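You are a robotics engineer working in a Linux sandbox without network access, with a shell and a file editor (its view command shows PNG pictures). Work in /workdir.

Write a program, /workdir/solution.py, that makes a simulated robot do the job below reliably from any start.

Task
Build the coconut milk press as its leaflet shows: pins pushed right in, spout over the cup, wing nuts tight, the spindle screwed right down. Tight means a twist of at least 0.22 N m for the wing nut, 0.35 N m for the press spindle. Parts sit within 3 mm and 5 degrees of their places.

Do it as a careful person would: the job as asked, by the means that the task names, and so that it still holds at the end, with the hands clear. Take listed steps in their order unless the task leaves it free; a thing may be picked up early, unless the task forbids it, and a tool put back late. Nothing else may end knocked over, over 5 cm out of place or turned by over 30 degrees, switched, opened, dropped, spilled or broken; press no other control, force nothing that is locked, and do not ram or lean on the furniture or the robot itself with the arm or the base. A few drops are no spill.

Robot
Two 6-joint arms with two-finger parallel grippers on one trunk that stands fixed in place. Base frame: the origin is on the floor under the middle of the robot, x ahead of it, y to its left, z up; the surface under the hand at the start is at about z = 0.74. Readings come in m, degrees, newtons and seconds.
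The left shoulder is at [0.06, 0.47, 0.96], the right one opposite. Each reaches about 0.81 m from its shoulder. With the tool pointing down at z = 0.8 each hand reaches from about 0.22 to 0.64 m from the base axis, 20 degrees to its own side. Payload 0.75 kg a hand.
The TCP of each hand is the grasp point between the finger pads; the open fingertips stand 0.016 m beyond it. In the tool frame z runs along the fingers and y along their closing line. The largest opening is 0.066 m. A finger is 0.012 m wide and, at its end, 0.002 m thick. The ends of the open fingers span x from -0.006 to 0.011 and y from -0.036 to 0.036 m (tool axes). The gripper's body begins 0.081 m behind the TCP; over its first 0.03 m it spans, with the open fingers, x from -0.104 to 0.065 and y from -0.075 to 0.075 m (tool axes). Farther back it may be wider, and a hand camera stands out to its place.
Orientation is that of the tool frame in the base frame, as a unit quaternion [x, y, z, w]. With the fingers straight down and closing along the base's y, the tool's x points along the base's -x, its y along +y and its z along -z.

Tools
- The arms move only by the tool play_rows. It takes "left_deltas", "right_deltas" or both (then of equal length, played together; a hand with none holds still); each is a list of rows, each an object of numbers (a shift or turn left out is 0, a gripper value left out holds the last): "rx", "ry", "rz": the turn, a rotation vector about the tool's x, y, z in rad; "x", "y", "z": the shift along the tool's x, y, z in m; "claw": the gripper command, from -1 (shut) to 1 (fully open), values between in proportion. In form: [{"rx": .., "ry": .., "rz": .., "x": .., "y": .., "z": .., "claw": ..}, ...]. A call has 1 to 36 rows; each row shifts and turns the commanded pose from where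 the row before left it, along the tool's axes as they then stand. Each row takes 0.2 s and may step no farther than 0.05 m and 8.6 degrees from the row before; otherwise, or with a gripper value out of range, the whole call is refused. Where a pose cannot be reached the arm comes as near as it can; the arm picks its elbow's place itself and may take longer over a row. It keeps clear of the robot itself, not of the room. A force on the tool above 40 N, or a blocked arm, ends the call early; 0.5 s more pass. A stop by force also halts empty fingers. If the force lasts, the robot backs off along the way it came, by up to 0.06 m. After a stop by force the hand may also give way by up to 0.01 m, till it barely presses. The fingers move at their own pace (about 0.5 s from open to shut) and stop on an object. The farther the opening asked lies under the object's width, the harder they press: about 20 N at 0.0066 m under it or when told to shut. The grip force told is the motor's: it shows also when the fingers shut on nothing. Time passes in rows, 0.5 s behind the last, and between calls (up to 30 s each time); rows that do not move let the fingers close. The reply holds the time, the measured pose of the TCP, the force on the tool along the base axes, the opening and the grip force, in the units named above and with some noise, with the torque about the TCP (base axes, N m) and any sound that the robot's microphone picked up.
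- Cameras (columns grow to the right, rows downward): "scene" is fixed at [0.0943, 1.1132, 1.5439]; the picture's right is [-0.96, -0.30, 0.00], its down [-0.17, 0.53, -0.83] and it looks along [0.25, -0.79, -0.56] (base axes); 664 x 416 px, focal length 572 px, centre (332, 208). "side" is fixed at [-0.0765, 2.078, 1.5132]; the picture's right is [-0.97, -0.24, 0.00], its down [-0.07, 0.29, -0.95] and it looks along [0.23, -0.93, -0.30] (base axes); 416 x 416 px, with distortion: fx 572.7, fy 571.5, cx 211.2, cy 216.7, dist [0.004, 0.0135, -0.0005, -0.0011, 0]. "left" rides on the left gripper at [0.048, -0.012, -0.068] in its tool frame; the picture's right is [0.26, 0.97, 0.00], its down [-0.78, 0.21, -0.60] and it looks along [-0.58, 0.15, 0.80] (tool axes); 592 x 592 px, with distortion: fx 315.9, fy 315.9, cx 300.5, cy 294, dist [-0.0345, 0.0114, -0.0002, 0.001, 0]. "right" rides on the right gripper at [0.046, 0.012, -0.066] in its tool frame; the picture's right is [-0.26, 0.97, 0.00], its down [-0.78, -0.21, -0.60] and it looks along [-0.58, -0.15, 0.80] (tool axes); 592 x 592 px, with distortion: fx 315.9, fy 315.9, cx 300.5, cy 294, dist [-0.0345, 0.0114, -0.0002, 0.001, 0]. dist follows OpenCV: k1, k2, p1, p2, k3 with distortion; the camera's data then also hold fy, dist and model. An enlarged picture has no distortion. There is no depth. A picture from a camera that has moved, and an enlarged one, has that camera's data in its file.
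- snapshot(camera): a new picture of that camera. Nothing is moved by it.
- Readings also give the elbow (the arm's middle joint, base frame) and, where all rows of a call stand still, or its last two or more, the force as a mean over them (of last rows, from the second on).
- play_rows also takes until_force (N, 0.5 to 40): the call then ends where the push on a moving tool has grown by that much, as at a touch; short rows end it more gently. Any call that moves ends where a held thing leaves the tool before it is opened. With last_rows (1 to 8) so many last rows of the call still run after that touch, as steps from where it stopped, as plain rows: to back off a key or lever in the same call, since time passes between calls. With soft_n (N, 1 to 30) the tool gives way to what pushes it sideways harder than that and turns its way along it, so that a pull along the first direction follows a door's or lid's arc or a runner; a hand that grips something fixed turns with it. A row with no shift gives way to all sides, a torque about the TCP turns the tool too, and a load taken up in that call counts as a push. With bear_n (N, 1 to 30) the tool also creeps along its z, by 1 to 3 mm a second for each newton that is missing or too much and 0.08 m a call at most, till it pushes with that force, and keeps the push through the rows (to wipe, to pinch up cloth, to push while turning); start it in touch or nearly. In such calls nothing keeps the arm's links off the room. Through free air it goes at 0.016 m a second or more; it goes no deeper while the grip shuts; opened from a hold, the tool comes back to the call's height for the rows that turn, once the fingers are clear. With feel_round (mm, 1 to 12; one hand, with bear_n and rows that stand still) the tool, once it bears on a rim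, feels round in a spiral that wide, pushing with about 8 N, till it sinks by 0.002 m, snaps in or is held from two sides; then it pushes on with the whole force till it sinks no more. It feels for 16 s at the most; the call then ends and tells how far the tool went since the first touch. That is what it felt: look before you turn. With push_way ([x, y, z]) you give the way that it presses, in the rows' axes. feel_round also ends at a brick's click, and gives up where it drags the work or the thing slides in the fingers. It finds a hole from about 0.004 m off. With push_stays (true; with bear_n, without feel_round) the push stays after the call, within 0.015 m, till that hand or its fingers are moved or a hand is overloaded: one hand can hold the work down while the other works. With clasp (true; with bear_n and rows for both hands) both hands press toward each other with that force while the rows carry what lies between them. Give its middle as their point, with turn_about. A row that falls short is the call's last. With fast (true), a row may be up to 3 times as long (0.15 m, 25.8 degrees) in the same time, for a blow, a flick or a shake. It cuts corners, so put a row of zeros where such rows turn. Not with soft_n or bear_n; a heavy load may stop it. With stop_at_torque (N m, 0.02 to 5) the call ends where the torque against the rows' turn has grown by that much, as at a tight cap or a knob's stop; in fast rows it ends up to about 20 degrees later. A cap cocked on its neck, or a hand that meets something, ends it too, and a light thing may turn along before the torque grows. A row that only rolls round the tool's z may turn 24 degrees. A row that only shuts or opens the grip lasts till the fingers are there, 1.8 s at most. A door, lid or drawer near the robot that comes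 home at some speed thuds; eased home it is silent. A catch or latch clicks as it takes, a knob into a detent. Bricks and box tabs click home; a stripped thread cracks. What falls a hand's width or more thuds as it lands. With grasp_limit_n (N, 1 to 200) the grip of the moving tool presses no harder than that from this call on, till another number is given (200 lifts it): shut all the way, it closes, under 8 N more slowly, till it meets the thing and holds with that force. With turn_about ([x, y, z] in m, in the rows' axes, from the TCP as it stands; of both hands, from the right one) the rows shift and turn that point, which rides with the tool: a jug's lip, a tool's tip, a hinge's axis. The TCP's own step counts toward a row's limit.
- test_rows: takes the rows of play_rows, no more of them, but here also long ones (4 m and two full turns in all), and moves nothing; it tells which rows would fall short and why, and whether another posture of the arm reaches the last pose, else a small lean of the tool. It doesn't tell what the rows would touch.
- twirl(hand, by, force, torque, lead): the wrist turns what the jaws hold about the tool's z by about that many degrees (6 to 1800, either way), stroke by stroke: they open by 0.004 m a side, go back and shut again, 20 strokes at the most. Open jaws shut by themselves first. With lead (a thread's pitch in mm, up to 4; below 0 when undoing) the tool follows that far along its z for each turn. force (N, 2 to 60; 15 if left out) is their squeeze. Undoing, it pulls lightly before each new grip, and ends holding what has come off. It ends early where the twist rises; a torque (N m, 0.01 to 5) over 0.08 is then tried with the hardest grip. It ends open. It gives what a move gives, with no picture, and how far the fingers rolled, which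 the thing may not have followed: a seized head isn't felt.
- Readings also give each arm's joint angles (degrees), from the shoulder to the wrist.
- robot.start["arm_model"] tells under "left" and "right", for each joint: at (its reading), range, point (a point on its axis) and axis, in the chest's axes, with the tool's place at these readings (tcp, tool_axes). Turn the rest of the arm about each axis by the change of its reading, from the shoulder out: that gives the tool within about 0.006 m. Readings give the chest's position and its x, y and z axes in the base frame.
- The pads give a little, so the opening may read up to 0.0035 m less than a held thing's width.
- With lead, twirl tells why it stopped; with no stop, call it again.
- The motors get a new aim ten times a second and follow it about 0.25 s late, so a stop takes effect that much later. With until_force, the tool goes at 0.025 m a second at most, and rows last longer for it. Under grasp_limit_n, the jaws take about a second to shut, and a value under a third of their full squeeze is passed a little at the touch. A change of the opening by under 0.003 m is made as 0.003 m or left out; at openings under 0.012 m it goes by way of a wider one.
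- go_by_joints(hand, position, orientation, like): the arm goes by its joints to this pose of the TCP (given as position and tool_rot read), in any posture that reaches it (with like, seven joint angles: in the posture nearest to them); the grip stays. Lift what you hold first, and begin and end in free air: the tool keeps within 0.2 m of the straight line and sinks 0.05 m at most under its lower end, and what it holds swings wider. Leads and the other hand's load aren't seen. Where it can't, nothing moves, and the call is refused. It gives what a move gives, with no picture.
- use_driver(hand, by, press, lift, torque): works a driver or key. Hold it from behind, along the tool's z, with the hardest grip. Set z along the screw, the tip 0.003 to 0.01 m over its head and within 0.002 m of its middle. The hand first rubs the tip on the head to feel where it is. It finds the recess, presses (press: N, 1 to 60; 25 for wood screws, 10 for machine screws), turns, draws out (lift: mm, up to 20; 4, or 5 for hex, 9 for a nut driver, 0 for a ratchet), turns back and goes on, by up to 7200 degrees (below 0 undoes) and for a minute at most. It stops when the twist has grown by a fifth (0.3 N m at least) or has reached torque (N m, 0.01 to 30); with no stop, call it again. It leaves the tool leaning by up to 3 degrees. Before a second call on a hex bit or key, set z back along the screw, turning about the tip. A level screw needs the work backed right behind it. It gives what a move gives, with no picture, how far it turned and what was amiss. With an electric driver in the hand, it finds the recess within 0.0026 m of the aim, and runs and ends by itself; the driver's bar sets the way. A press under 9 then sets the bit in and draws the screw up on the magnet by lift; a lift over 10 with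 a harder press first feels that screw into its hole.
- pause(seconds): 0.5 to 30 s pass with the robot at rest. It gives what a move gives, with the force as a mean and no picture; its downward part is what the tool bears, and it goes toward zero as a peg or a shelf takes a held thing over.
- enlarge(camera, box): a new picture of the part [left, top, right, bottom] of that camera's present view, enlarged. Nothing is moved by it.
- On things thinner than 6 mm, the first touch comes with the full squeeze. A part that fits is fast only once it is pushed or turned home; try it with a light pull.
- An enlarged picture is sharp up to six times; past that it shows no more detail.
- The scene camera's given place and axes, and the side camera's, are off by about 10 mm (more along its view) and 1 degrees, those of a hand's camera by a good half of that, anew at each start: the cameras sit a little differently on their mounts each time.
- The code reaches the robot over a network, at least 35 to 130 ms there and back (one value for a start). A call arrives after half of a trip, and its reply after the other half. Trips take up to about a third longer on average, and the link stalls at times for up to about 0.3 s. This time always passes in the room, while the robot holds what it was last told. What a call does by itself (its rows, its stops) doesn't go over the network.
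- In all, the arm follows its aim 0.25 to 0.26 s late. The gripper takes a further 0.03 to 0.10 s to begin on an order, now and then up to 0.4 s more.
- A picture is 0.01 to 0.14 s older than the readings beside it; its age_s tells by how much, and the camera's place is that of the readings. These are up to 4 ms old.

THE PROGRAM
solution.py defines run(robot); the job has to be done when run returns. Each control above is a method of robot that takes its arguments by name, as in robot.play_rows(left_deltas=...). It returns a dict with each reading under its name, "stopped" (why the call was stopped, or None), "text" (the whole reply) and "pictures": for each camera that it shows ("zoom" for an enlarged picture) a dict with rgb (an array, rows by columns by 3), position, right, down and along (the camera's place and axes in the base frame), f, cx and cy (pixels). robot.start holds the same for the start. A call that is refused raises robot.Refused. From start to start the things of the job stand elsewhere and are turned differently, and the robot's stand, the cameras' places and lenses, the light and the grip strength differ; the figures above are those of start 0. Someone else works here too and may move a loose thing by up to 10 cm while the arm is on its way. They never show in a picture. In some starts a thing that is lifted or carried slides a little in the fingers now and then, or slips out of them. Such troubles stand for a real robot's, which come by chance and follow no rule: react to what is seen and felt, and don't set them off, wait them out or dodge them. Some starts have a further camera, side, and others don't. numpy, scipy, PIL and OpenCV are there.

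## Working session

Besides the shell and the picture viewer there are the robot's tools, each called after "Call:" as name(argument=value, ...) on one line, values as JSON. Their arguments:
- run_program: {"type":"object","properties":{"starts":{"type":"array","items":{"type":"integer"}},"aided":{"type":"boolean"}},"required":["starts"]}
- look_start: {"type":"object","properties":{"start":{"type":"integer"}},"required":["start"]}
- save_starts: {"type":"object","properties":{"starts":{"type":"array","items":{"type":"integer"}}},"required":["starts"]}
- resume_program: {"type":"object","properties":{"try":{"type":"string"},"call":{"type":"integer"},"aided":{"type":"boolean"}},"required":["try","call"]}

Start 0 reads:
time_s: 0.0
left_position: [0.3341, 0.1167, 1.0426]
left_tool_rot: [0.001, 1.0, 0.01, -0.007]
left_contact_force: [0.3, 0.4, -0.1]
left_moment: [0.04, 0.0, -0.02]
left_grip_width: 0.0659
left_grasp_force: 0.0
left_joint angles: [52.2, 18.7, 0.0, 68.1, 0.0, 94.6, 52.0]
left_elbow: [0.1529, 0.35, 1.2251]
right_position: [0.3814, -0.1694, 0.9859]
right_tool_rot: [-0.002, 1.0, -0.008, -0.007]
right_contact_force: [-0.3, -0.3, -1.1]
right_moment: [0.01, 0.02, -0.03]
right_grip_width: 0.0659
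right_grasp_force: 0.0
right_joint angles: [43.1, 17.5, 0.0, 80.6, 0.0, 83.1, 42.8]
right_elbow: [0.1671, -0.369, 1.228]
chest position: [0.0001, -0.0, 0.96]
chest axes: [[1.0, 0.0, 0.0], [0.0, 1.0, 0.0], [0.0, 0.0, 1.0]]
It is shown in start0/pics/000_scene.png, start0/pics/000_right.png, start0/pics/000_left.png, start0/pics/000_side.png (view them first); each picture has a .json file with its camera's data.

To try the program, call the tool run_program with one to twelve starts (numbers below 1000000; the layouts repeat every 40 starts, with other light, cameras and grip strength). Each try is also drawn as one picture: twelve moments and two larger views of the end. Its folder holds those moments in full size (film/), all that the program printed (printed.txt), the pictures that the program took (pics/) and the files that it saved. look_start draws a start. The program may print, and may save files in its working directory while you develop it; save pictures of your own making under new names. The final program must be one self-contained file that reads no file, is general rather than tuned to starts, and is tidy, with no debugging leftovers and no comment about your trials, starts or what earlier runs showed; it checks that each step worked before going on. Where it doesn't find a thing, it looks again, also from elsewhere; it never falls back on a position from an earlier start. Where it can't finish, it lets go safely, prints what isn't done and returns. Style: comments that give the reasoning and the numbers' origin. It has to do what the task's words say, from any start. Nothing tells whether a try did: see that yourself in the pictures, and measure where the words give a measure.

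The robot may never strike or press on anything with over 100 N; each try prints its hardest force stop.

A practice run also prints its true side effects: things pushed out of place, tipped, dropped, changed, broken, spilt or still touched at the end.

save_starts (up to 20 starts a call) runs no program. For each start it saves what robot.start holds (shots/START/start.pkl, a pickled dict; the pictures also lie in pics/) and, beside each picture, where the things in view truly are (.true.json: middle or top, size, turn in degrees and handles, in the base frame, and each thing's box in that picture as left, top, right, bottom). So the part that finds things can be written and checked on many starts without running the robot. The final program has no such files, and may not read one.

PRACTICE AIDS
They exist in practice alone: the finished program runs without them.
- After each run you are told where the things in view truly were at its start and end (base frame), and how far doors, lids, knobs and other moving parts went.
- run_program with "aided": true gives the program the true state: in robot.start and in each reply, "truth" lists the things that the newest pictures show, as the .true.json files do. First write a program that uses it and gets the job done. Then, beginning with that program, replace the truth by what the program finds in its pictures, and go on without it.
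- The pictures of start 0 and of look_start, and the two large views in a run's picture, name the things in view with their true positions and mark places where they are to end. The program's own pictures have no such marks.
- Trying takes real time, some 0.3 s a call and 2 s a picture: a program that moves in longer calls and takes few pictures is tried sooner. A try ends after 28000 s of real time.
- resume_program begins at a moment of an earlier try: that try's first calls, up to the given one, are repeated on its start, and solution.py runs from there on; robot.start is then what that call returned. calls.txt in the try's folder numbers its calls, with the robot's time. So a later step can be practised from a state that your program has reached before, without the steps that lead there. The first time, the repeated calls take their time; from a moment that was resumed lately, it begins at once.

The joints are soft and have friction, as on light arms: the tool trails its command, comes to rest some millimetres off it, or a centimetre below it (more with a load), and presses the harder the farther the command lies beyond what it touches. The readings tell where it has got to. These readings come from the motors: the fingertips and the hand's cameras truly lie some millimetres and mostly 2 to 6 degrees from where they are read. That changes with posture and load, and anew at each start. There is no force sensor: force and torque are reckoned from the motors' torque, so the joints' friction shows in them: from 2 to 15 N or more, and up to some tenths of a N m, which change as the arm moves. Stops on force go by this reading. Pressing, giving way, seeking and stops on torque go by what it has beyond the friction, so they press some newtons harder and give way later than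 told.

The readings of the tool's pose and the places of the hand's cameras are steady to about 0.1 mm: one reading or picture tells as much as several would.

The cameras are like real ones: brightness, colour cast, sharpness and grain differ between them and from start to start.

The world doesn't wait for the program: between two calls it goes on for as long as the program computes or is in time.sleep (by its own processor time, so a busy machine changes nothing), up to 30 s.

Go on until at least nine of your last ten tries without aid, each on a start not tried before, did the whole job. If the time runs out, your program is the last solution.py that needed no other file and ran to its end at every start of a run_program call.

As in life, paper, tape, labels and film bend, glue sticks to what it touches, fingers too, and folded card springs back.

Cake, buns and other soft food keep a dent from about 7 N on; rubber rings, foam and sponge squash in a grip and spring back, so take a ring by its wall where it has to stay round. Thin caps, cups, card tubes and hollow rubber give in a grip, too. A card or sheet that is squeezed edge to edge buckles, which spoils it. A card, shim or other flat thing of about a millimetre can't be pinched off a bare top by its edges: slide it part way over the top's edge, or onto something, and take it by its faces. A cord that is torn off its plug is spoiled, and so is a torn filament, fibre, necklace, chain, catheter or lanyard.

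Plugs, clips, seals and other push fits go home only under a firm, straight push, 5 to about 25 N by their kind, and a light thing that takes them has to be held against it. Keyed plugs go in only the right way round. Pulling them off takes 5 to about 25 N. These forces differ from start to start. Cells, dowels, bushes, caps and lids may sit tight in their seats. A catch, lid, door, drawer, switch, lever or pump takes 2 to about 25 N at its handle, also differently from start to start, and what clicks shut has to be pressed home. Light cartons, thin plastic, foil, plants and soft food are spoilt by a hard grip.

```bash
cd /workdir; ls -laR . | head -50; nproc; free -g; python3 -c "import numpy, scipy, cv2, PIL; print(numpy.__version__, scipy.__version__, cv2.__version__, PIL.__version__)"; python3 --version
```

```text
.:
total 16
drwxr-xr-x  4 agent agent 4096 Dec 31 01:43 .
drwxr-xr-x 22 root  root  4096 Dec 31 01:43 ..
drwxr-xr-x  2 agent agent 4096 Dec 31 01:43 pics
drwxr-xr-x  3 agent agent 4096 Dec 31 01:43 start0

./pics:
total 8
drwxr-xr-x 2 agent agent 4096 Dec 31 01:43 .
drwxr-xr-x 4 agent agent 4096 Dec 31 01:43 ..

./start0:
total 12
drwxr-xr-x 3 agent agent 4096 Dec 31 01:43 .
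drwxr-xr-x 4 agent agent 4096 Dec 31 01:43 ..
drwxr-xr-x 2 agent agent 4096 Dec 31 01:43 pics

./start0/pics:
total 1656
drwxr-xr-x 2 agent agent   4096 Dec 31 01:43 .
drwxr-xr-x 3 agent agent   4096 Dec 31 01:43 ..
-rw-r--r-- 1 agent agent    273 Jan  1  1970 000_left.json
-rw-r--r-- 1 agent agent 489354 Jan  1  1970 000_left.png
-rw-r--r-- 1 agent agent    277 Jan  1  1970 000_right.json
-rw-r--r-- 1 agent agent 462712 Jan  1  1970 000_right.png
-rw-r--r-- 1 agent agent    198 Jan  1  1970 000_scene.json
-rw-r--r-- 1 agent agent 454615 Jan  1  1970 000_scene.png
-rw-r--r-- 1 agent agent    274 Jan  1  1970 000_side.json
-rw-r--r-- 1 agent agent 261717 Jan  1  1970 000_side.png
2
               total        used        free      shared  buff/cache   available
Mem:               3           0           3           0           0           3
Swap:              0           0           0
2.3.5 1.16.1 4.12.0 12.3.0
Python 3.13.15
```

View /workdir/start0/pics/000_scene.png

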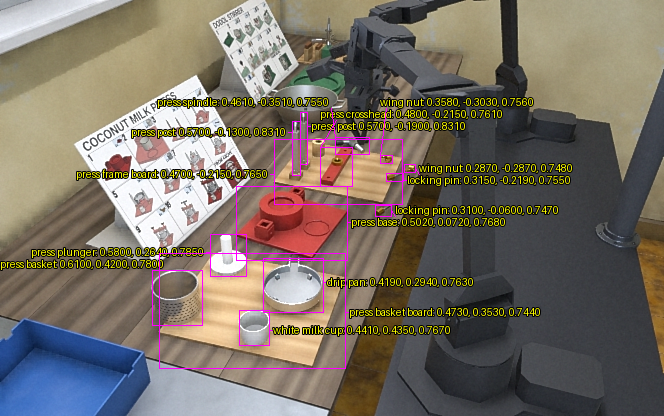

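View /workdir/start0/pics/000_right.png

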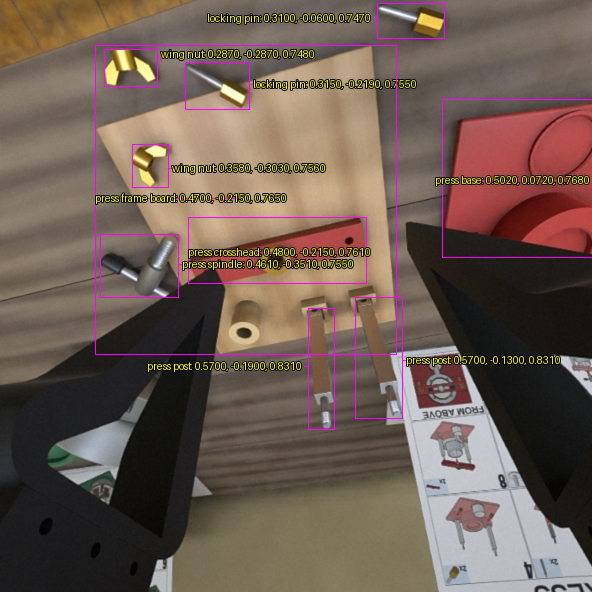

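View /workdir/start0/pics/000_left.png

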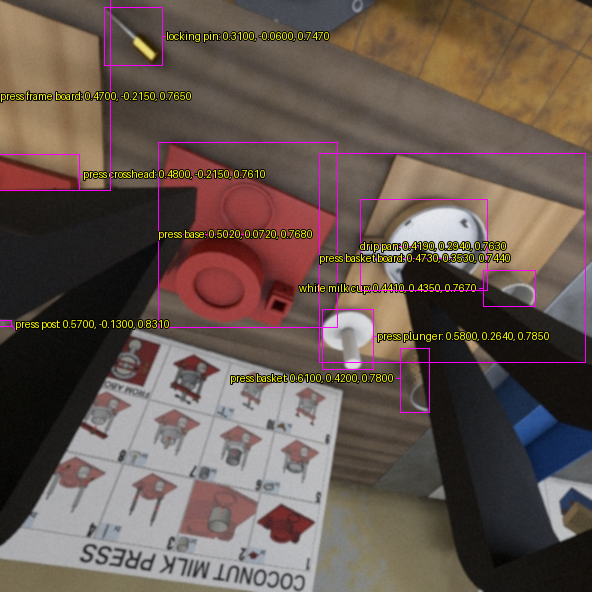

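View /workdir/start0/pics/000_side.png

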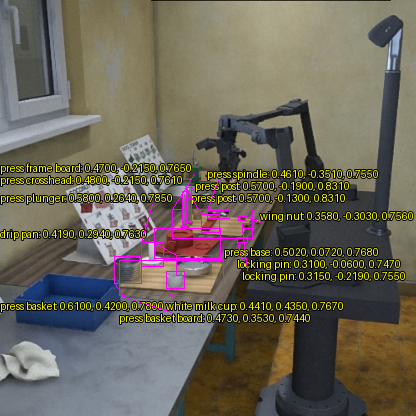

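Call:
save_starts(starts=[0,1,2,3,4,5,6,7,8,9,10,11,12,13,14,15,16,17,18,19])

```text
shots/0: start.pkl, pics/000_scene.true.json, pics/000_right.true.json, pics/000_left.true.json, pics/000_side.true.json
shots/1: start.pkl, pics/000_scene.true.json, pics/000_right.true.json, pics/000_left.true.json, pics/000_side.true.json
shots/2: start.pkl, pics/000_scene.true.json, pics/000_right.true.json, pics/000_left.true.json, pics/000_side.true.json
shots/3: start.pkl, pics/000_scene.true.json, pics/000_right.true.json, pics/000_left.true.json, pics/000_side.true.json
shots/4: start.pkl, pics/000_scene.true.json, pics/000_right.true.json, pics/000_left.true.json, pics/000_side.true.json
shots/5: start.pkl, pics/000_scene.true.json, pics/000_right.true.json, pics/000_left.true.json, pics/000_side.true.json
shots/6: start.pkl, pics/000_scene.true.json, pics/000_right.true.json, pics/000_left.true.json, pics/000_side.true.json
shots/7: start.pkl, pics/000_scene.true.json, pics/000_right.true.json, pics/000_left.true.json, pics/000_side.true.json
shots/8: start.pkl, pics/000_scene.true.json, pics/000_right.true.json, pics/000_left.true.json, pics/000_side.true.json
shots/9: start.pkl, pics/000_scene.true.json, pics/000_right.true.json, pics/000_left.true.json, pics/000_side.true.json
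shots/10: start.pkl, pics/000_scene.true.json, pics/000_right.true.json, pics/000_left.true.json, pics/000_side.true.json
shots/11: start.pkl, pics/000_scene.true.json, pics/000_right.true.json, pics/000_left.true.json, pics/000_side.true.json
shots/12: start.pkl, pics/000_scene.true.json, pics/000_right.true.json, pics/000_left.true.json, pics/000_side.true.json
shots/13: start.pkl, pics/000_scene.true.json, pics/000_right.true.json, pics/000_left.true.json, pics/000_side.true.json
shots/14: start.pkl, pics/000_scene.true.json, pics/000_right.true.json, pics/000_left.true.json, pics/000_side.true.json
shots/15: start.pkl, pics/000_scene.true.json, pics/000_right.true.json, pics/000_left.true.json, pics/000_side.true.json
shots/16: start.pkl, pics/000_scene.true.json, pics/000_right.true.json, pics/000_left.true.json, pics/000_side.true.json
shots/17: start.pkl, pics/000_scene.true.json, pics/000_right.true.json, pics/000_left.true.json, pics/000_side.true.json
shots/18: start.pkl, pics/000_scene.true.json, pics/000_right.true.json, pics/000_left.true.json, pics/000_side.true.json
shots/19: start.pkl, pics/000_scene.true.json, pics/000_right.true.json, pics/000_left.true.json, pics/000_side.true.json
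```

```bash
cd /workdir; cat start0/pics/*.json; ls shots shots/0 shots/0/pics; cat shots/0/pics/*scene.true.json; which gcc g++ cc clang; pip list 2>/dev/null
```

```text
{"position": [0.2869, 0.103, 1.1111], "right": [-0.2538, 0.967, 0.022], "down": [0.7846, 0.1926, 0.5894], "along": [0.5657, 0.1669, -0.8076], "f": 315.9, "cx": 300.5, "cy": 294.0, "fy": 315.9, "dist": [-0.0345, 0.0114, -0.0002, 0.001, 0], "model": "radial", "age_s": 0.045}{"position": [0.336, -0.1568, 1.0508], "right": [0.251, 0.9679, -0.0178], "down": [0.7853, -0.1929, 0.5883], "along": [0.5659, -0.1616, -0.8085], "f": 315.9, "cx": 300.5, "cy": 294.0, "fy": 315.9, "dist": [-0.0345, 0.0114, -0.0002, 0.001, 0], "model": "radial", "age_s": 0.025}{"position": [0.0943, 1.1132, 1.5439], "right": [-0.9551, -0.2962, 0.0], "down": [-0.1656, 0.534, -0.8291], "along": [0.2456, -0.7919, -0.5591], "f": 571.5, "cx": 332.0, "cy": 208.0, "age_s": 0.026}{"position": [-0.0765, 2.078, 1.5132], "right": [-0.9718, -0.2358, 0.0], "down": [-0.07, 0.2884, -0.9549], "along": [0.2252, -0.928, -0.2968], "f": 572.7, "cx": 211.2, "cy": 216.7, "fy": 571.5, "dist": [0.004, 0.0135, -0.0005, -0.0011, 0], "model": "radial", "age_s": 0.035}shots:
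0
1
10
11
12
13
14
15
16
17
18
19
2
3
4
5
6
7
8
9

shots/0:
pics
start.pkl

shots/0/pics:
000_left.json
000_left.png
000_left.true.json
000_right.json
000_right.png
000_right.true.json
000_scene.json
000_scene.png
000_scene.true.json
000_side.json
000_side.png
000_side.true.json
{"time_s": 0.0, "things": [{"name": "press base", "centre": [0.502, 0.072, 0.768], "size": [0.204, 0.196, 0.056], "yaw": -97.0, "tilt": 0, "foot_top_z": [0.74, 0.796], "box": [236, 186, 347, 260]}, {"name": "white milk cup", "centre": [0.441, 0.435, 0.767], "size": [0.054, 0.054, 0.038], "yaw": -168.0, "tilt": 0, "foot_top_z": [0.748, 0.786], "box": [239, 310, 269, 345]}, {"name": "drip pan", "centre": [0.419, 0.294, 0.763], "size": [0.12, 0.146, 0.03], "yaw": 19.0, "tilt": 0, "foot_top_z": [0.748, 0.778], "box": [263, 258, 323, 312]}, {"name": "press basket", "centre": [0.61, 0.42, 0.78], "size": [0.085, 0.085, 0.065], "yaw": -53.0, "tilt": 0, "foot_top_z": [0.748, 0.813], "box": [152, 270, 202, 325]}, {"name": "press plunger", "centre": [0.58, 0.264, 0.785], "size": [0.078, 0.078, 0.074], "yaw": -107.0, "tilt": 0, "foot_top_z": [0.748, 0.822], "box": [210, 234, 246, 276]}, {"name": "press post", "centre": [0.57, -0.13, 0.831], "size": [0.016, 0.016, 0.166], "yaw": -90.0, "tilt": 0, "foot_top_z": [0.748, 0.914], "box": [292, 121, 300, 175]}, {"name": "locking pin", "centre": [0.31, -0.06, 0.747], "size": [0.014, 0.051, 0.014], "yaw": 154.0, "tilt": 0, "foot_top_z": [0.74, 0.754], "box": [375, 205, 391, 216]}, {"name": "press post", "centre": [0.57, -0.19, 0.831], "size": [0.016, 0.016, 0.166], "yaw": -90.0, "tilt": 0, "foot_top_z": [0.748, 0.914], "box": [300, 112, 307, 164]}, {"name": "locking pin", "centre": [0.315, -0.219, 0.755], "size": [0.014, 0.051, 0.014], "yaw": 138.0, "tilt": 0, "foot_top_z":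 [0.748, 0.762], "box": [386, 173, 403, 181]}, {"name": "press crosshead", "centre": [0.48, -0.215, 0.761], "size": [0.192, 0.034, 0.026], "yaw": -90.0, "tilt": 0, "foot_top_z": [0.748, 0.774], "box": [320, 147, 352, 186]}, {"name": "wing nut", "centre": [0.287, -0.287, 0.748], "size": [0.042, 0.017, 0.023], "yaw": 81.0, "tilt": 90, "foot_top_z": [0.74, 0.757], "box": [404, 164, 415, 172]}, {"name": "wing nut", "centre": [0.358, -0.303, 0.756], "size": [0.042, 0.017, 0.023], "yaw": 132.0, "tilt": 90, "foot_top_z": [0.748, 0.765], "box": [380, 155, 392, 163]}, {"name": "press spindle", "centre": [0.461, -0.351, 0.755], "size": [0.11, 0.024, 0.086], "yaw": 40.0, "tilt": 94, "foot_top_z": [0.735, 0.775], "box": [335, 137, 369, 154]}, {"name": "press frame board", "centre": [0.47, -0.215, 0.765], "size": [0.25, 0.3, 0.05], "yaw": -90.0, "tilt": 0, "foot_top_z": [0.74, 0.79], "box": [274, 139, 402, 204]}, {"name": "press basket board", "centre": [0.473, 0.353, 0.744], "size": [0.25, 0.3, 0.008], "yaw": -87.0, "tilt": 0, "foot_top_z": [0.74, 0.748], "box": [159, 253, 345, 368]}]}which: no gcc in (/usr/local/sbin:/usr/local/bin:/usr/sbin:/usr/bin:/sbin:/bin)
which: no g++ in (/usr/local/sbin:/usr/local/bin:/usr/sbin:/usr/bin:/sbin:/bin)
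which: no cc in (/usr/local/sbin:/usr/local/bin:/usr/sbin:/usr/bin:/sbin:/bin)
which: no clang in (/usr/local/sbin:/usr/local/bin:/usr/sbin:/usr/bin:/sbin:/bin)
```

Call:
save_starts(starts=[20,21,22,23,24,25,26,27,28,29,30,31,32,33,34,35,36,37,38,39])

```text
shots/20: start.pkl, pics/000_scene.true.json, pics/000_right.true.json, pics/000_left.true.json, pics/000_side.true.json
shots/21: start.pkl, pics/000_scene.true.json, pics/000_right.true.json, pics/000_left.true.json, pics/000_side.true.json
shots/22: start.pkl, pics/000_scene.true.json, pics/000_right.true.json, pics/000_left.true.json, pics/000_side.true.json
shots/23: start.pkl, pics/000_scene.true.json, pics/000_right.true.json, pics/000_left.true.json, pics/000_side.true.json
shots/24: start.pkl, pics/000_scene.true.json, pics/000_right.true.json, pics/000_left.true.json, pics/000_side.true.json
shots/25: start.pkl, pics/000_scene.true.json, pics/000_right.true.json, pics/000_left.true.json, pics/000_side.true.json
shots/26: start.pkl, pics/000_scene.true.json, pics/000_right.true.json, pics/000_left.true.json, pics/000_side.true.json
shots/27: start.pkl, pics/000_scene.true.json, pics/000_right.true.json, pics/000_left.true.json, pics/000_side.true.json
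shots/28: start.pkl, pics/000_scene.true.json, pics/000_right.true.json, pics/000_left.true.json, pics/000_side.true.json
shots/29: start.pkl, pics/000_scene.true.json, pics/000_right.true.json, pics/000_left.true.json, pics/000_side.true.json
shots/30: start.pkl, pics/000_scene.true.json, pics/000_right.true.json, pics/000_left.true.json, pics/000_side.true.json
shots/31: start.pkl, pics/000_scene.true.json, pics/000_right.true.json, pics/000_left.true.json, pics/000_side.true.json
shots/32: start.pkl, pics/000_scene.true.json, pics/000_right.true.json, pics/000_left.true.json, pics/000_side.true.json
shots/33: start.pkl, pics/000_scene.true.json, pics/000_right.true.json, pics/000_left.true.json, pics/000_side.true.json
shots/34: start.pkl, pics/000_scene.true.json, pics/000_right.true.json, pics/000_left.true.json, pics/000_side.true.json
shots/35: start.pkl, pics/000_scene.true.json, pics/000_right.true.json, pics/000_left.true.json, pics/000_side.true.json
shots/36: start.pkl, pics/000_scene.true.json, pics/000_right.true.json, pics/000_left.true.json, pics/000_side.true.json
shots/37: start.pkl, pics/000_scene.true.json, pics/000_right.true.json, pics/000_left.true.json, pics/000_side.true.json
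shots/38: start.pkl, pics/000_scene.true.json, pics/000_right.true.json, pics/000_left.true.json, pics/000_side.true.json
shots/39: start.pkl, pics/000_scene.true.json, pics/000_right.true.json, pics/000_left.true.json, pics/000_side.true.json
```

```bash
cd /workdir; python3 -c "
import pickle
s=pickle.load(open('shots/0/start.pkl','rb'))
for k,v in s.items():
    if k=='pictures':
        for c,p in v.items(): print(c,{a:(b.shape if a=='rgb' else b) for a,b in p.items()})
    else: print(k,':',v)
"; python3 -c "
import pkgutil
print([m.name for m in pkgutil.iter_modules() if 'site-packages' in str(m.module_finder)])"
```

```text
stopped : None
text : time_s: 0.0
left_position: [0.3341, 0.1167, 1.0426]
left_tool_rot: [0.001, 1.0, 0.01, -0.007]
left_contact_force: [0.3, 0.4, -0.1]
left_moment: [0.04, 0.0, -0.02]
left_grip_width: 0.0659
left_grasp_force: 0.0
left_joint angles: [52.2, 18.7, 0.0, 68.1, 0.0, 94.6, 52.0]
left_elbow: [0.1529, 0.35, 1.2251]
right_position: [0.3814, -0.1694, 0.9859]
right_tool_rot: [-0.002, 1.0, -0.008, -0.007]
right_contact_force: [-0.3, -0.3, -1.1]
right_moment: [0.01, 0.02, -0.03]
right_grip_width: 0.0659
right_grasp_force: 0.0
right_joint angles: [43.1, 17.5, 0.0, 80.6, 0.0, 83.1, 42.8]
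right_elbow: [0.1671, -0.369, 1.228]
chest position: [0.0001, -0.0, 0.96]
chest axes: [[1.0, 0.0, 0.0], [0.0, 1.0, 0.0], [0.0, 0.0, 1.0]]
time_s : 0.0
left_position : [0.3341, 0.1167, 1.0426]
left_tool_rot : [0.001, 1.0, 0.01, -0.007]
left_contact_force : [0.3, 0.4, -0.1]
left_moment : [0.04, 0.0, -0.02]
left_grip_width : 0.0659
left_grasp_force : 0.0
left_joint angles : [52.2, 18.7, 0.0, 68.1, 0.0, 94.6, 52.0]
left_elbow : [0.1529, 0.35, 1.2251]
right_position : [0.3814, -0.1694, 0.9859]
right_tool_rot : [-0.002, 1.0, -0.008, -0.007]
right_contact_force : [-0.3, -0.3, -1.1]
right_moment : [0.01, 0.02, -0.03]
right_grip_width : 0.0659
right_grasp_force : 0.0
right_joint angles : [43.1, 17.5, 0.0, 80.6, 0.0, 83.1, 42.8]
right_elbow : [0.1671, -0.369, 1.228]
chest position : [0.0001, -0.0, 0.96]
chest axes : [[1.0, 0.0, 0.0], [0.0, 1.0, 0.0], [0.0, 0.0, 1.0]]
scene {'position': array([0.0943, 1.1132, 1.5439]), 'right': array([-0.9551, -0.2962,  0.    ]), 'down': array([-0.1656,  0.534 , -0.8291]), 'along': array([ 0.2456, -0.7919, -0.5591]), 'f': 571.5, 'cx': 332.0, 'cy': 208.0, 'age_s': 0.026, 'rgb': (416, 664, 3)}
right {'position': array([ 0.336 , -0.1568,  1.0508]), 'right': array([ 0.251 ,  0.9679, -0.0178]), 'down': array([ 0.7853, -0.1929,  0.5883]), 'along': array([ 0.5659, -0.1616, -0.8085]), 'f': 315.9, 'cx': 300.5, 'cy': 294.0, 'fy': 315.9, 'dist': array([-0.0345,  0.0114, -0.0002,  0.001 ,  0.    ]), 'model': 'radial', 'age_s': 0.025, 'rgb': (592, 592, 3)}
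left {'position': array([0.2869, 0.103 , 1.1111]), 'right': array([-0.2538,  0.967 ,  0.022 ]), 'down': array([0.7846, 0.1926, 0.5894]), 'along': array([ 0.5657,  0.1669, -0.8076]), 'f': 315.9, 'cx': 300.5, 'cy': 294.0, 'fy': 315.9, 'dist': array([-0.0345,  0.0114, -0.0002,  0.001 ,  0.    ]), 'model': 'radial', 'age_s': 0.045, 'rgb': (592, 592, 3)}
side {'position': array([-0.0765,  2.078 ,  1.5132]), 'right': array([-0.9718, -0.2358,  0.    ]), 'down': array([-0.07  ,  0.2884, -0.9549]), 'along': array([ 0.2252, -0.928 , -0.2968]), 'f': 572.7, 'cx': 211.2, 'cy': 216.7, 'fy': 571.5, 'dist': array([ 0.004 ,  0.0135, -0.0005, -0.0011,  0.    ]), 'model': 'radial', 'age_s': 0.035, 'rgb': (416, 416, 3)}
arm_model : {'left': {'at': [52.2, 18.65, 0.0, 68.1, 0.01, 94.6, 52.0], 'range': [[-175.0, 175.0], [-104.0, 70.0], [0.0, 0.0], [2.0, 178.0], [-175.0, 175.0], [-105.0, 126.0], [-175.0, 175.0]], 'point': [[0.06, 0.47, -0.048], [0.06, 0.47, 0.0], [0.06, 0.47, 0.0], [0.1534, 0.3496, 0.2652], [0.2758, 0.1918, 0.2765], [0.3369, 0.1129, 0.2822], [0.3354, 0.1148, 0.1775]], 'axis': [[0.0, 0.0, -1.0], [0.7902, 0.6128, 0.0], [0.0, 0.0, 0.0], [0.7902, 0.6128, 0.0], [-0.6119, 0.7889, -0.0566], [0.7902, 0.6128, -0.0002], [0.0146, -0.0185, 0.9997]], 'slides': [False, False, False, False, False, False, False], 'tcp': [0.3341, 0.1166, 0.0825], 'tool_axes': [[-0.9999, 0.0026, 0.0139], [0.0028, 0.9998, 0.0185], [-0.0138, 0.0185, -0.9997]]}, 'right': {'at': [43.1, 17.54, 0.0, 80.6, -0.05, 83.07, 42.81], 'range': [[-175.0, 175.0], [-104.0, 70.0], [0.0, 0.0], [2.0, 178.0], [-175.0, 175.0], [-105.0, 126.0], [-175.0, 175.0]], 'point': [[0.06, -0.47, -0.0481], [0.06, -0.47, 0.0], [0.06, -0.47, 0.0], [0.1675, -0.3694, 0.2681], [0.312, -0.2341, 0.2398], [0.3843, -0.1665, 0.2256], [0.3827, -0.1681, 0.1209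]], 'axis': [[0.0, 0.0, 1.0], [-0.6833, 0.7301, 0.0], [0.0, 0.0, 0.0], [-0.6833, 0.7301, 0.0], [0.7227, 0.6764, -0.1417], [-0.6834, 0.73, -0.0008], [-0.0149, -0.0151, -0.9998]], 'slides': [False, False, False, False, False, False, False], 'tcp': [0.3814, -0.1695, 0.0259], 'tool_axes': [[-0.9999, -0.0043, 0.0142], [-0.0045, 0.9999, -0.0151], [-0.0141, -0.0151, -0.9998]]}}
['OpenGL', 'PIL', 'absl', 'etils', 'fsspec', 'glfw', 'importlib_resources', 'mujoco', 'numpy', 'scipy', 'typing_extensions', 'zipp']
```

```bash
cd /workdir; cat > solution.py <<'EOF'
import numpy as np
def run(robot):
    for cam, box in [("scene",[70,70,260,250]),("left",[0,320,350,592]),("left",[170,340,350,480]),("left",[170,440,350,580]),("left",[20,320,200,460]),("left",[20,420,200,560]),
                     ("right",[390,330,510,450]),("right",[390,410,510,530]),("right",[390,480,510,592]),
                     ("scene",[230,175,350,265]),("scene",[145,225,255,330]),("scene",[230,250,340,350]),("scene",[270,105,380,190]),
                     ("right",[90,220,190,310]),("right",[90,35,190,125]),("right",[170,40,270,130]),("right",[180,200,410,430]),("left",[150,135,350,335])]:
        r = robot.enlarge(camera=cam, box=box)
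        p = r["pictures"]
        print(cam, box, {c:{a:(b.shape if a=='rgb' else b) for a,b in q.items()} for c,q in p.items()})
        print(r["text"])
    print([m for m in dir(robot) if not m.startswith('_')])
EOF
```

```text
(no output)
```

Call:
run_program(starts=[0], aided=true)

```text
start 0: the program ran to its end; ended at 2 s after 18 calls; force stops 0; side effects: none; picture: runs/003_start0/film.png
truly, at the start (base frame, m): press base middle [0.502, 0.072, 0.768], turned -97.0 degrees; white milk cup middle [0.441, 0.435, 0.767], turned -168.0 degrees; drip pan middle [0.419, 0.294, 0.763], turned 19.0 degrees; press basket middle [0.61, 0.42, 0.78], turned -53.0 degrees; press plunger middle [0.58, 0.264, 0.785], turned -107.0 degrees; press post middle [0.57, -0.13, 0.831], turned -90.0 degrees; locking pin middle [0.31, -0.06, 0.747], turned 154.0 degrees; press post middle [0.57, -0.19, 0.831], turned -90.0 degrees; locking pin middle [0.315, -0.219, 0.755], turned 138.0 degrees; press crosshead middle [0.48, -0.215, 0.761], turned -90.0 degrees; wing nut middle [0.287, -0.287, 0.748], turned 81.0 degrees; wing nut middle [0.358, -0.303, 0.756], turned 132.0 degrees; press spindle middle [0.461, -0.351, 0.755], turned 40.0 degrees; press frame board middle [0.47, -0.215, 0.765], turned -90.0 degrees; press basket board middle [0.473, 0.353, 0.744], turned -87.0 degrees
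truly, at the end (base frame, m): press base middle [0.502, 0.072, 0.768], turned -97.0 degrees; white milk cup middle [0.441, 0.435, 0.767], turned -168.0 degrees; drip pan middle [0.419, 0.294, 0.763], turned 19.0 degrees; press basket middle [0.61, 0.42, 0.78], turned -53.0 degrees; press plunger middle [0.58, 0.264, 0.785], turned -107.0 degrees; press post middle [0.57, -0.13, 0.831], turned -90.0 degrees; locking pin middle [0.31, -0.06, 0.747], turned 154.0 degrees; press post middle [0.57, -0.19, 0.831], turned -90.0 degrees; locking pin middle [0.315, -0.219, 0.755], turned 138.0 degrees; press crosshead middle [0.48, -0.215, 0.761], turned -90.0 degrees; wing nut middle [0.287, -0.287, 0.748], turned 81.0 degrees; wing nut middle [0.358, -0.303, 0.756], turned 132.0 degrees; press spindle middle [0.461, -0.351, 0.755], turned 40.0 degrees; press frame board middle [0.47, -0.215, 0.765], turned -90.0 degrees; press basket board middle [0.473, 0.353, 0.744], turned -87.0 degrees
-67.4, 'age_s': 0.022, 'rgb': (416, 664, 3)}}
3.96 times; it has an f, cx and cy of its own
scene [230, 250, 340, 350] {'zoom': {'position': array([0.0943, 1.1132, 1.5439]), 'right': array([-0.9551, -0.2962,  0.    ]), 'down': array([-0.1656,  0.534 , -0.8291]), 'along': array([ 0.2456, -0.7919, -0.5591]), 'f': 2377.3, 'cx': 527.5, 'cy': -174.7, 'age_s': 0.045, 'rgb': (416, 664, 3)}}
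4.16 times; it has an f, cx and cy of its own
scene [270, 105, 380, 190] {'zoom': {'position': array([0.0943, 1.1132, 1.5439]), 'right': array([-0.9551, -0.2962,  0.    ]), 'down': array([-0.1656,  0.534 , -0.8291]), 'along': array([ 0.2456, -0.7919, -0.5591]), 'f': 2796.9, 'cx': 366.3, 'cy': 504.1, 'age_s': 0.035, 'rgb': (416, 664, 3)}}
4.89 times; it has an f, cx and cy of its own
right [90, 220, 190, 310] {'zoom': {'position': array([ 0.3354, -0.1567,  1.0507]), 'right': array([ 0.2511,  0.9677, -0.0204]), 'down': array([ 0.7867, -0.1918,  0.5868]), 'along': array([ 0.5639, -0.1634, -0.8095]), 'f': 1814.8, 'cx': 1230.2, 'cy': 465.2, 'age_s': 0.034, 'rgb': (592, 592, 3)}}
5.74 times; it has an f, cx and cy of its own
right [90, 35, 190, 125] {'zoom': {'position': array([ 0.3354, -0.1567,  1.0507]), 'right': array([ 0.2511,  0.9677, -0.0204]), 'down': array([ 0.7867, -0.1918,  0.5868]), 'along': array([ 0.5639, -0.1634, -0.8095]), 'f': 1791.2, 'cx': 1227.6, 'cy': 1534.8, 'age_s': 0.041, 'rgb': (592, 592, 3)}}
5.67 times; it has an f, cx and cy of its own
right [170, 40, 270, 130] {'zoom': {'position': array([ 0.3354, -0.1567,  1.0507]), 'right': array([ 0.2511,  0.9677, -0.0204]), 'down': array([ 0.7867, -0.1918,  0.5868]), 'along': array([ 0.5639, -0.1634, -0.8095]), 'f': 1819.3, 'cx': 769.9, 'cy': 1519.9, 'age_s': 0.041, 'rgb': (592, 592, 3)}}
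5.76 times; it has an f, cx and cy of its own
right [180, 200, 410, 430] {'zoom': {'position': array([ 0.3354, -0.1567,  1.0507]), 'right': array([ 0.2511,  0.9677, -0.0204]), 'down': array([ 0.7867, -0.1918,  0.5868]), 'along': array([ 0.5639, -0.1634, -0.8095]), 'f': 804.6, 'cx': 310.7, 'cy': 241.4, 'age_s': 0.051, 'rgb': (592, 592, 3)}}
2.55 times; it has an f, cx and cy of its own
left [150, 135, 350, 335] {'zoom': {'position': array([0.2874, 0.1023, 1.1109]), 'right': array([-0.2538,  0.9671,  0.0182]), 'down': array([0.7831, 0.1944, 0.5908]), 'along': array([ 0.5678,  0.1642, -0.8067]), 'f': 922.2, 'cx': 446.6, 'cy': 471.0, 'age_s': 0.026, 'rgb': (592, 592, 3)}}
2.92 times; it has an f, cx and cy of its own
['Refused', 'start']
```

```bash
cd /workdir; ls -R runs/003_start0 | head -80; cat runs/003_start0/calls.txt
```

```text
runs/003_start0:
calls.txt
film
film.png
pics
printed.txt
solution.py

runs/003_start0/film:
00_0s.png
01_0s.png
02_0s.png
03_0s.png
04_0s.png
05_0s.png
06_2s.png
07_2s.png
08_2s.png
09_2s.png
10_2s.png
11_2s.png

runs/003_start0/pics:
000_left.json
000_left.png
000_right.json
000_right.png
000_scene.json
000_scene.png
000_side.json
000_side.png
001_zoom.json
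001_zoom.png
002_zoom.json
002_zoom.png
003_zoom.json
003_zoom.png
004_zoom.json
004_zoom.png
005_zoom.json
005_zoom.png
006_zoom.json
006_zoom.png
007_zoom.json
007_zoom.png
008_zoom.json
008_zoom.png
009_zoom.json
009_zoom.png
010_zoom.json
010_zoom.png
011_zoom.json
011_zoom.png
012_zoom.json
012_zoom.png
013_zoom.json
013_zoom.png
014_zoom.json
014_zoom.png
015_zoom.json
015_zoom.png
016_zoom.json
016_zoom.png
017_zoom.json
017_zoom.png
018_zoom.json
018_zoom.png
1 0.1 s enlarge
2 0.2 s enlarge
3 0.4 s enlarge
4 0.5 s enlarge
5 0.6 s enlarge
6 0.7 s enlarge
7 0.8 s enlarge
8 0.9 s enlarge
9 1.0 s enlarge
10 1.1 s enlarge
11 1.2 s enlarge
12 1.3 s enlarge
13 1.4 s enlarge
14 1.5 s enlarge
15 1.6 s enlarge
16 1.8 s enlarge
17 1.9 s enlarge
18 1.9 s enlarge
```

```bash
cd /workdir; mkdir -p v; cat > mont.py <<'EOF'
import sys, cv2, numpy as np
def mont(files, out, cols=2, rot=False, size=None, label=True):
    ims=[]
    for f in files:
        im=cv2.imread(f) if isinstance(f,str) else f
        if rot: im=np.ascontiguousarray(im[::-1,::-1])
        if size: 
            s=size/max(im.shape[:2]); im=cv2.resize(im,None,fx=s,fy=s,interpolation=cv2.INTER_AREA if s<1 else cv2.INTER_CUBIC)
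        if label and isinstance(f,str):
            im=im.copy(); t=f.split('/'); t=(t[-3] if len(t)>2 else '')+'/'+t[-1]
            cv2.putText(im,t,(3,12),0,0.4,(0,255,255),1)
        ims.append(im)
    h=max(i.shape[0] for i in ims); w=max(i.shape[1] for i in ims)
    rows=(len(ims)+cols-1)//cols
    M=np.zeros((rows*h,cols*w,3),np.uint8)
    for k,i in enumerate(ims):
        M[k//cols*h:k//cols*h+i.shape[0],k%cols*w:k%cols*w+i.shape[1]]=i
    cv2.imwrite(out,M)
if __name__=="__main__":
    import argparse
    a=argparse.ArgumentParser(); a.add_argument('out'); a.add_argument('files',nargs='+'); a.add_argument('-c',type=int,default=2); a.add_argument('-r',action='store_true'); a.add_argument('-s',type=int)
    a=a.parse_args(); mont(a.files,a.out,a.c,a.r,a.s)
EOF
P=runs/003_start0/pics
python3 mont.py v/a.png $P/00{3,4,5,6}_zoom.png -r
python3 mont.py v/b.png $P/00{7,8,9}_zoom.png $P/002_zoom.png -r
python3 mont.py v/c.png $P/001_zoom.png $P/01{0,1,2,3}_zoom.png
python3 mont.py v/d.png $P/01{4,5,6,7,8}_zoom.png -c 3
```

```text
(no output)
```

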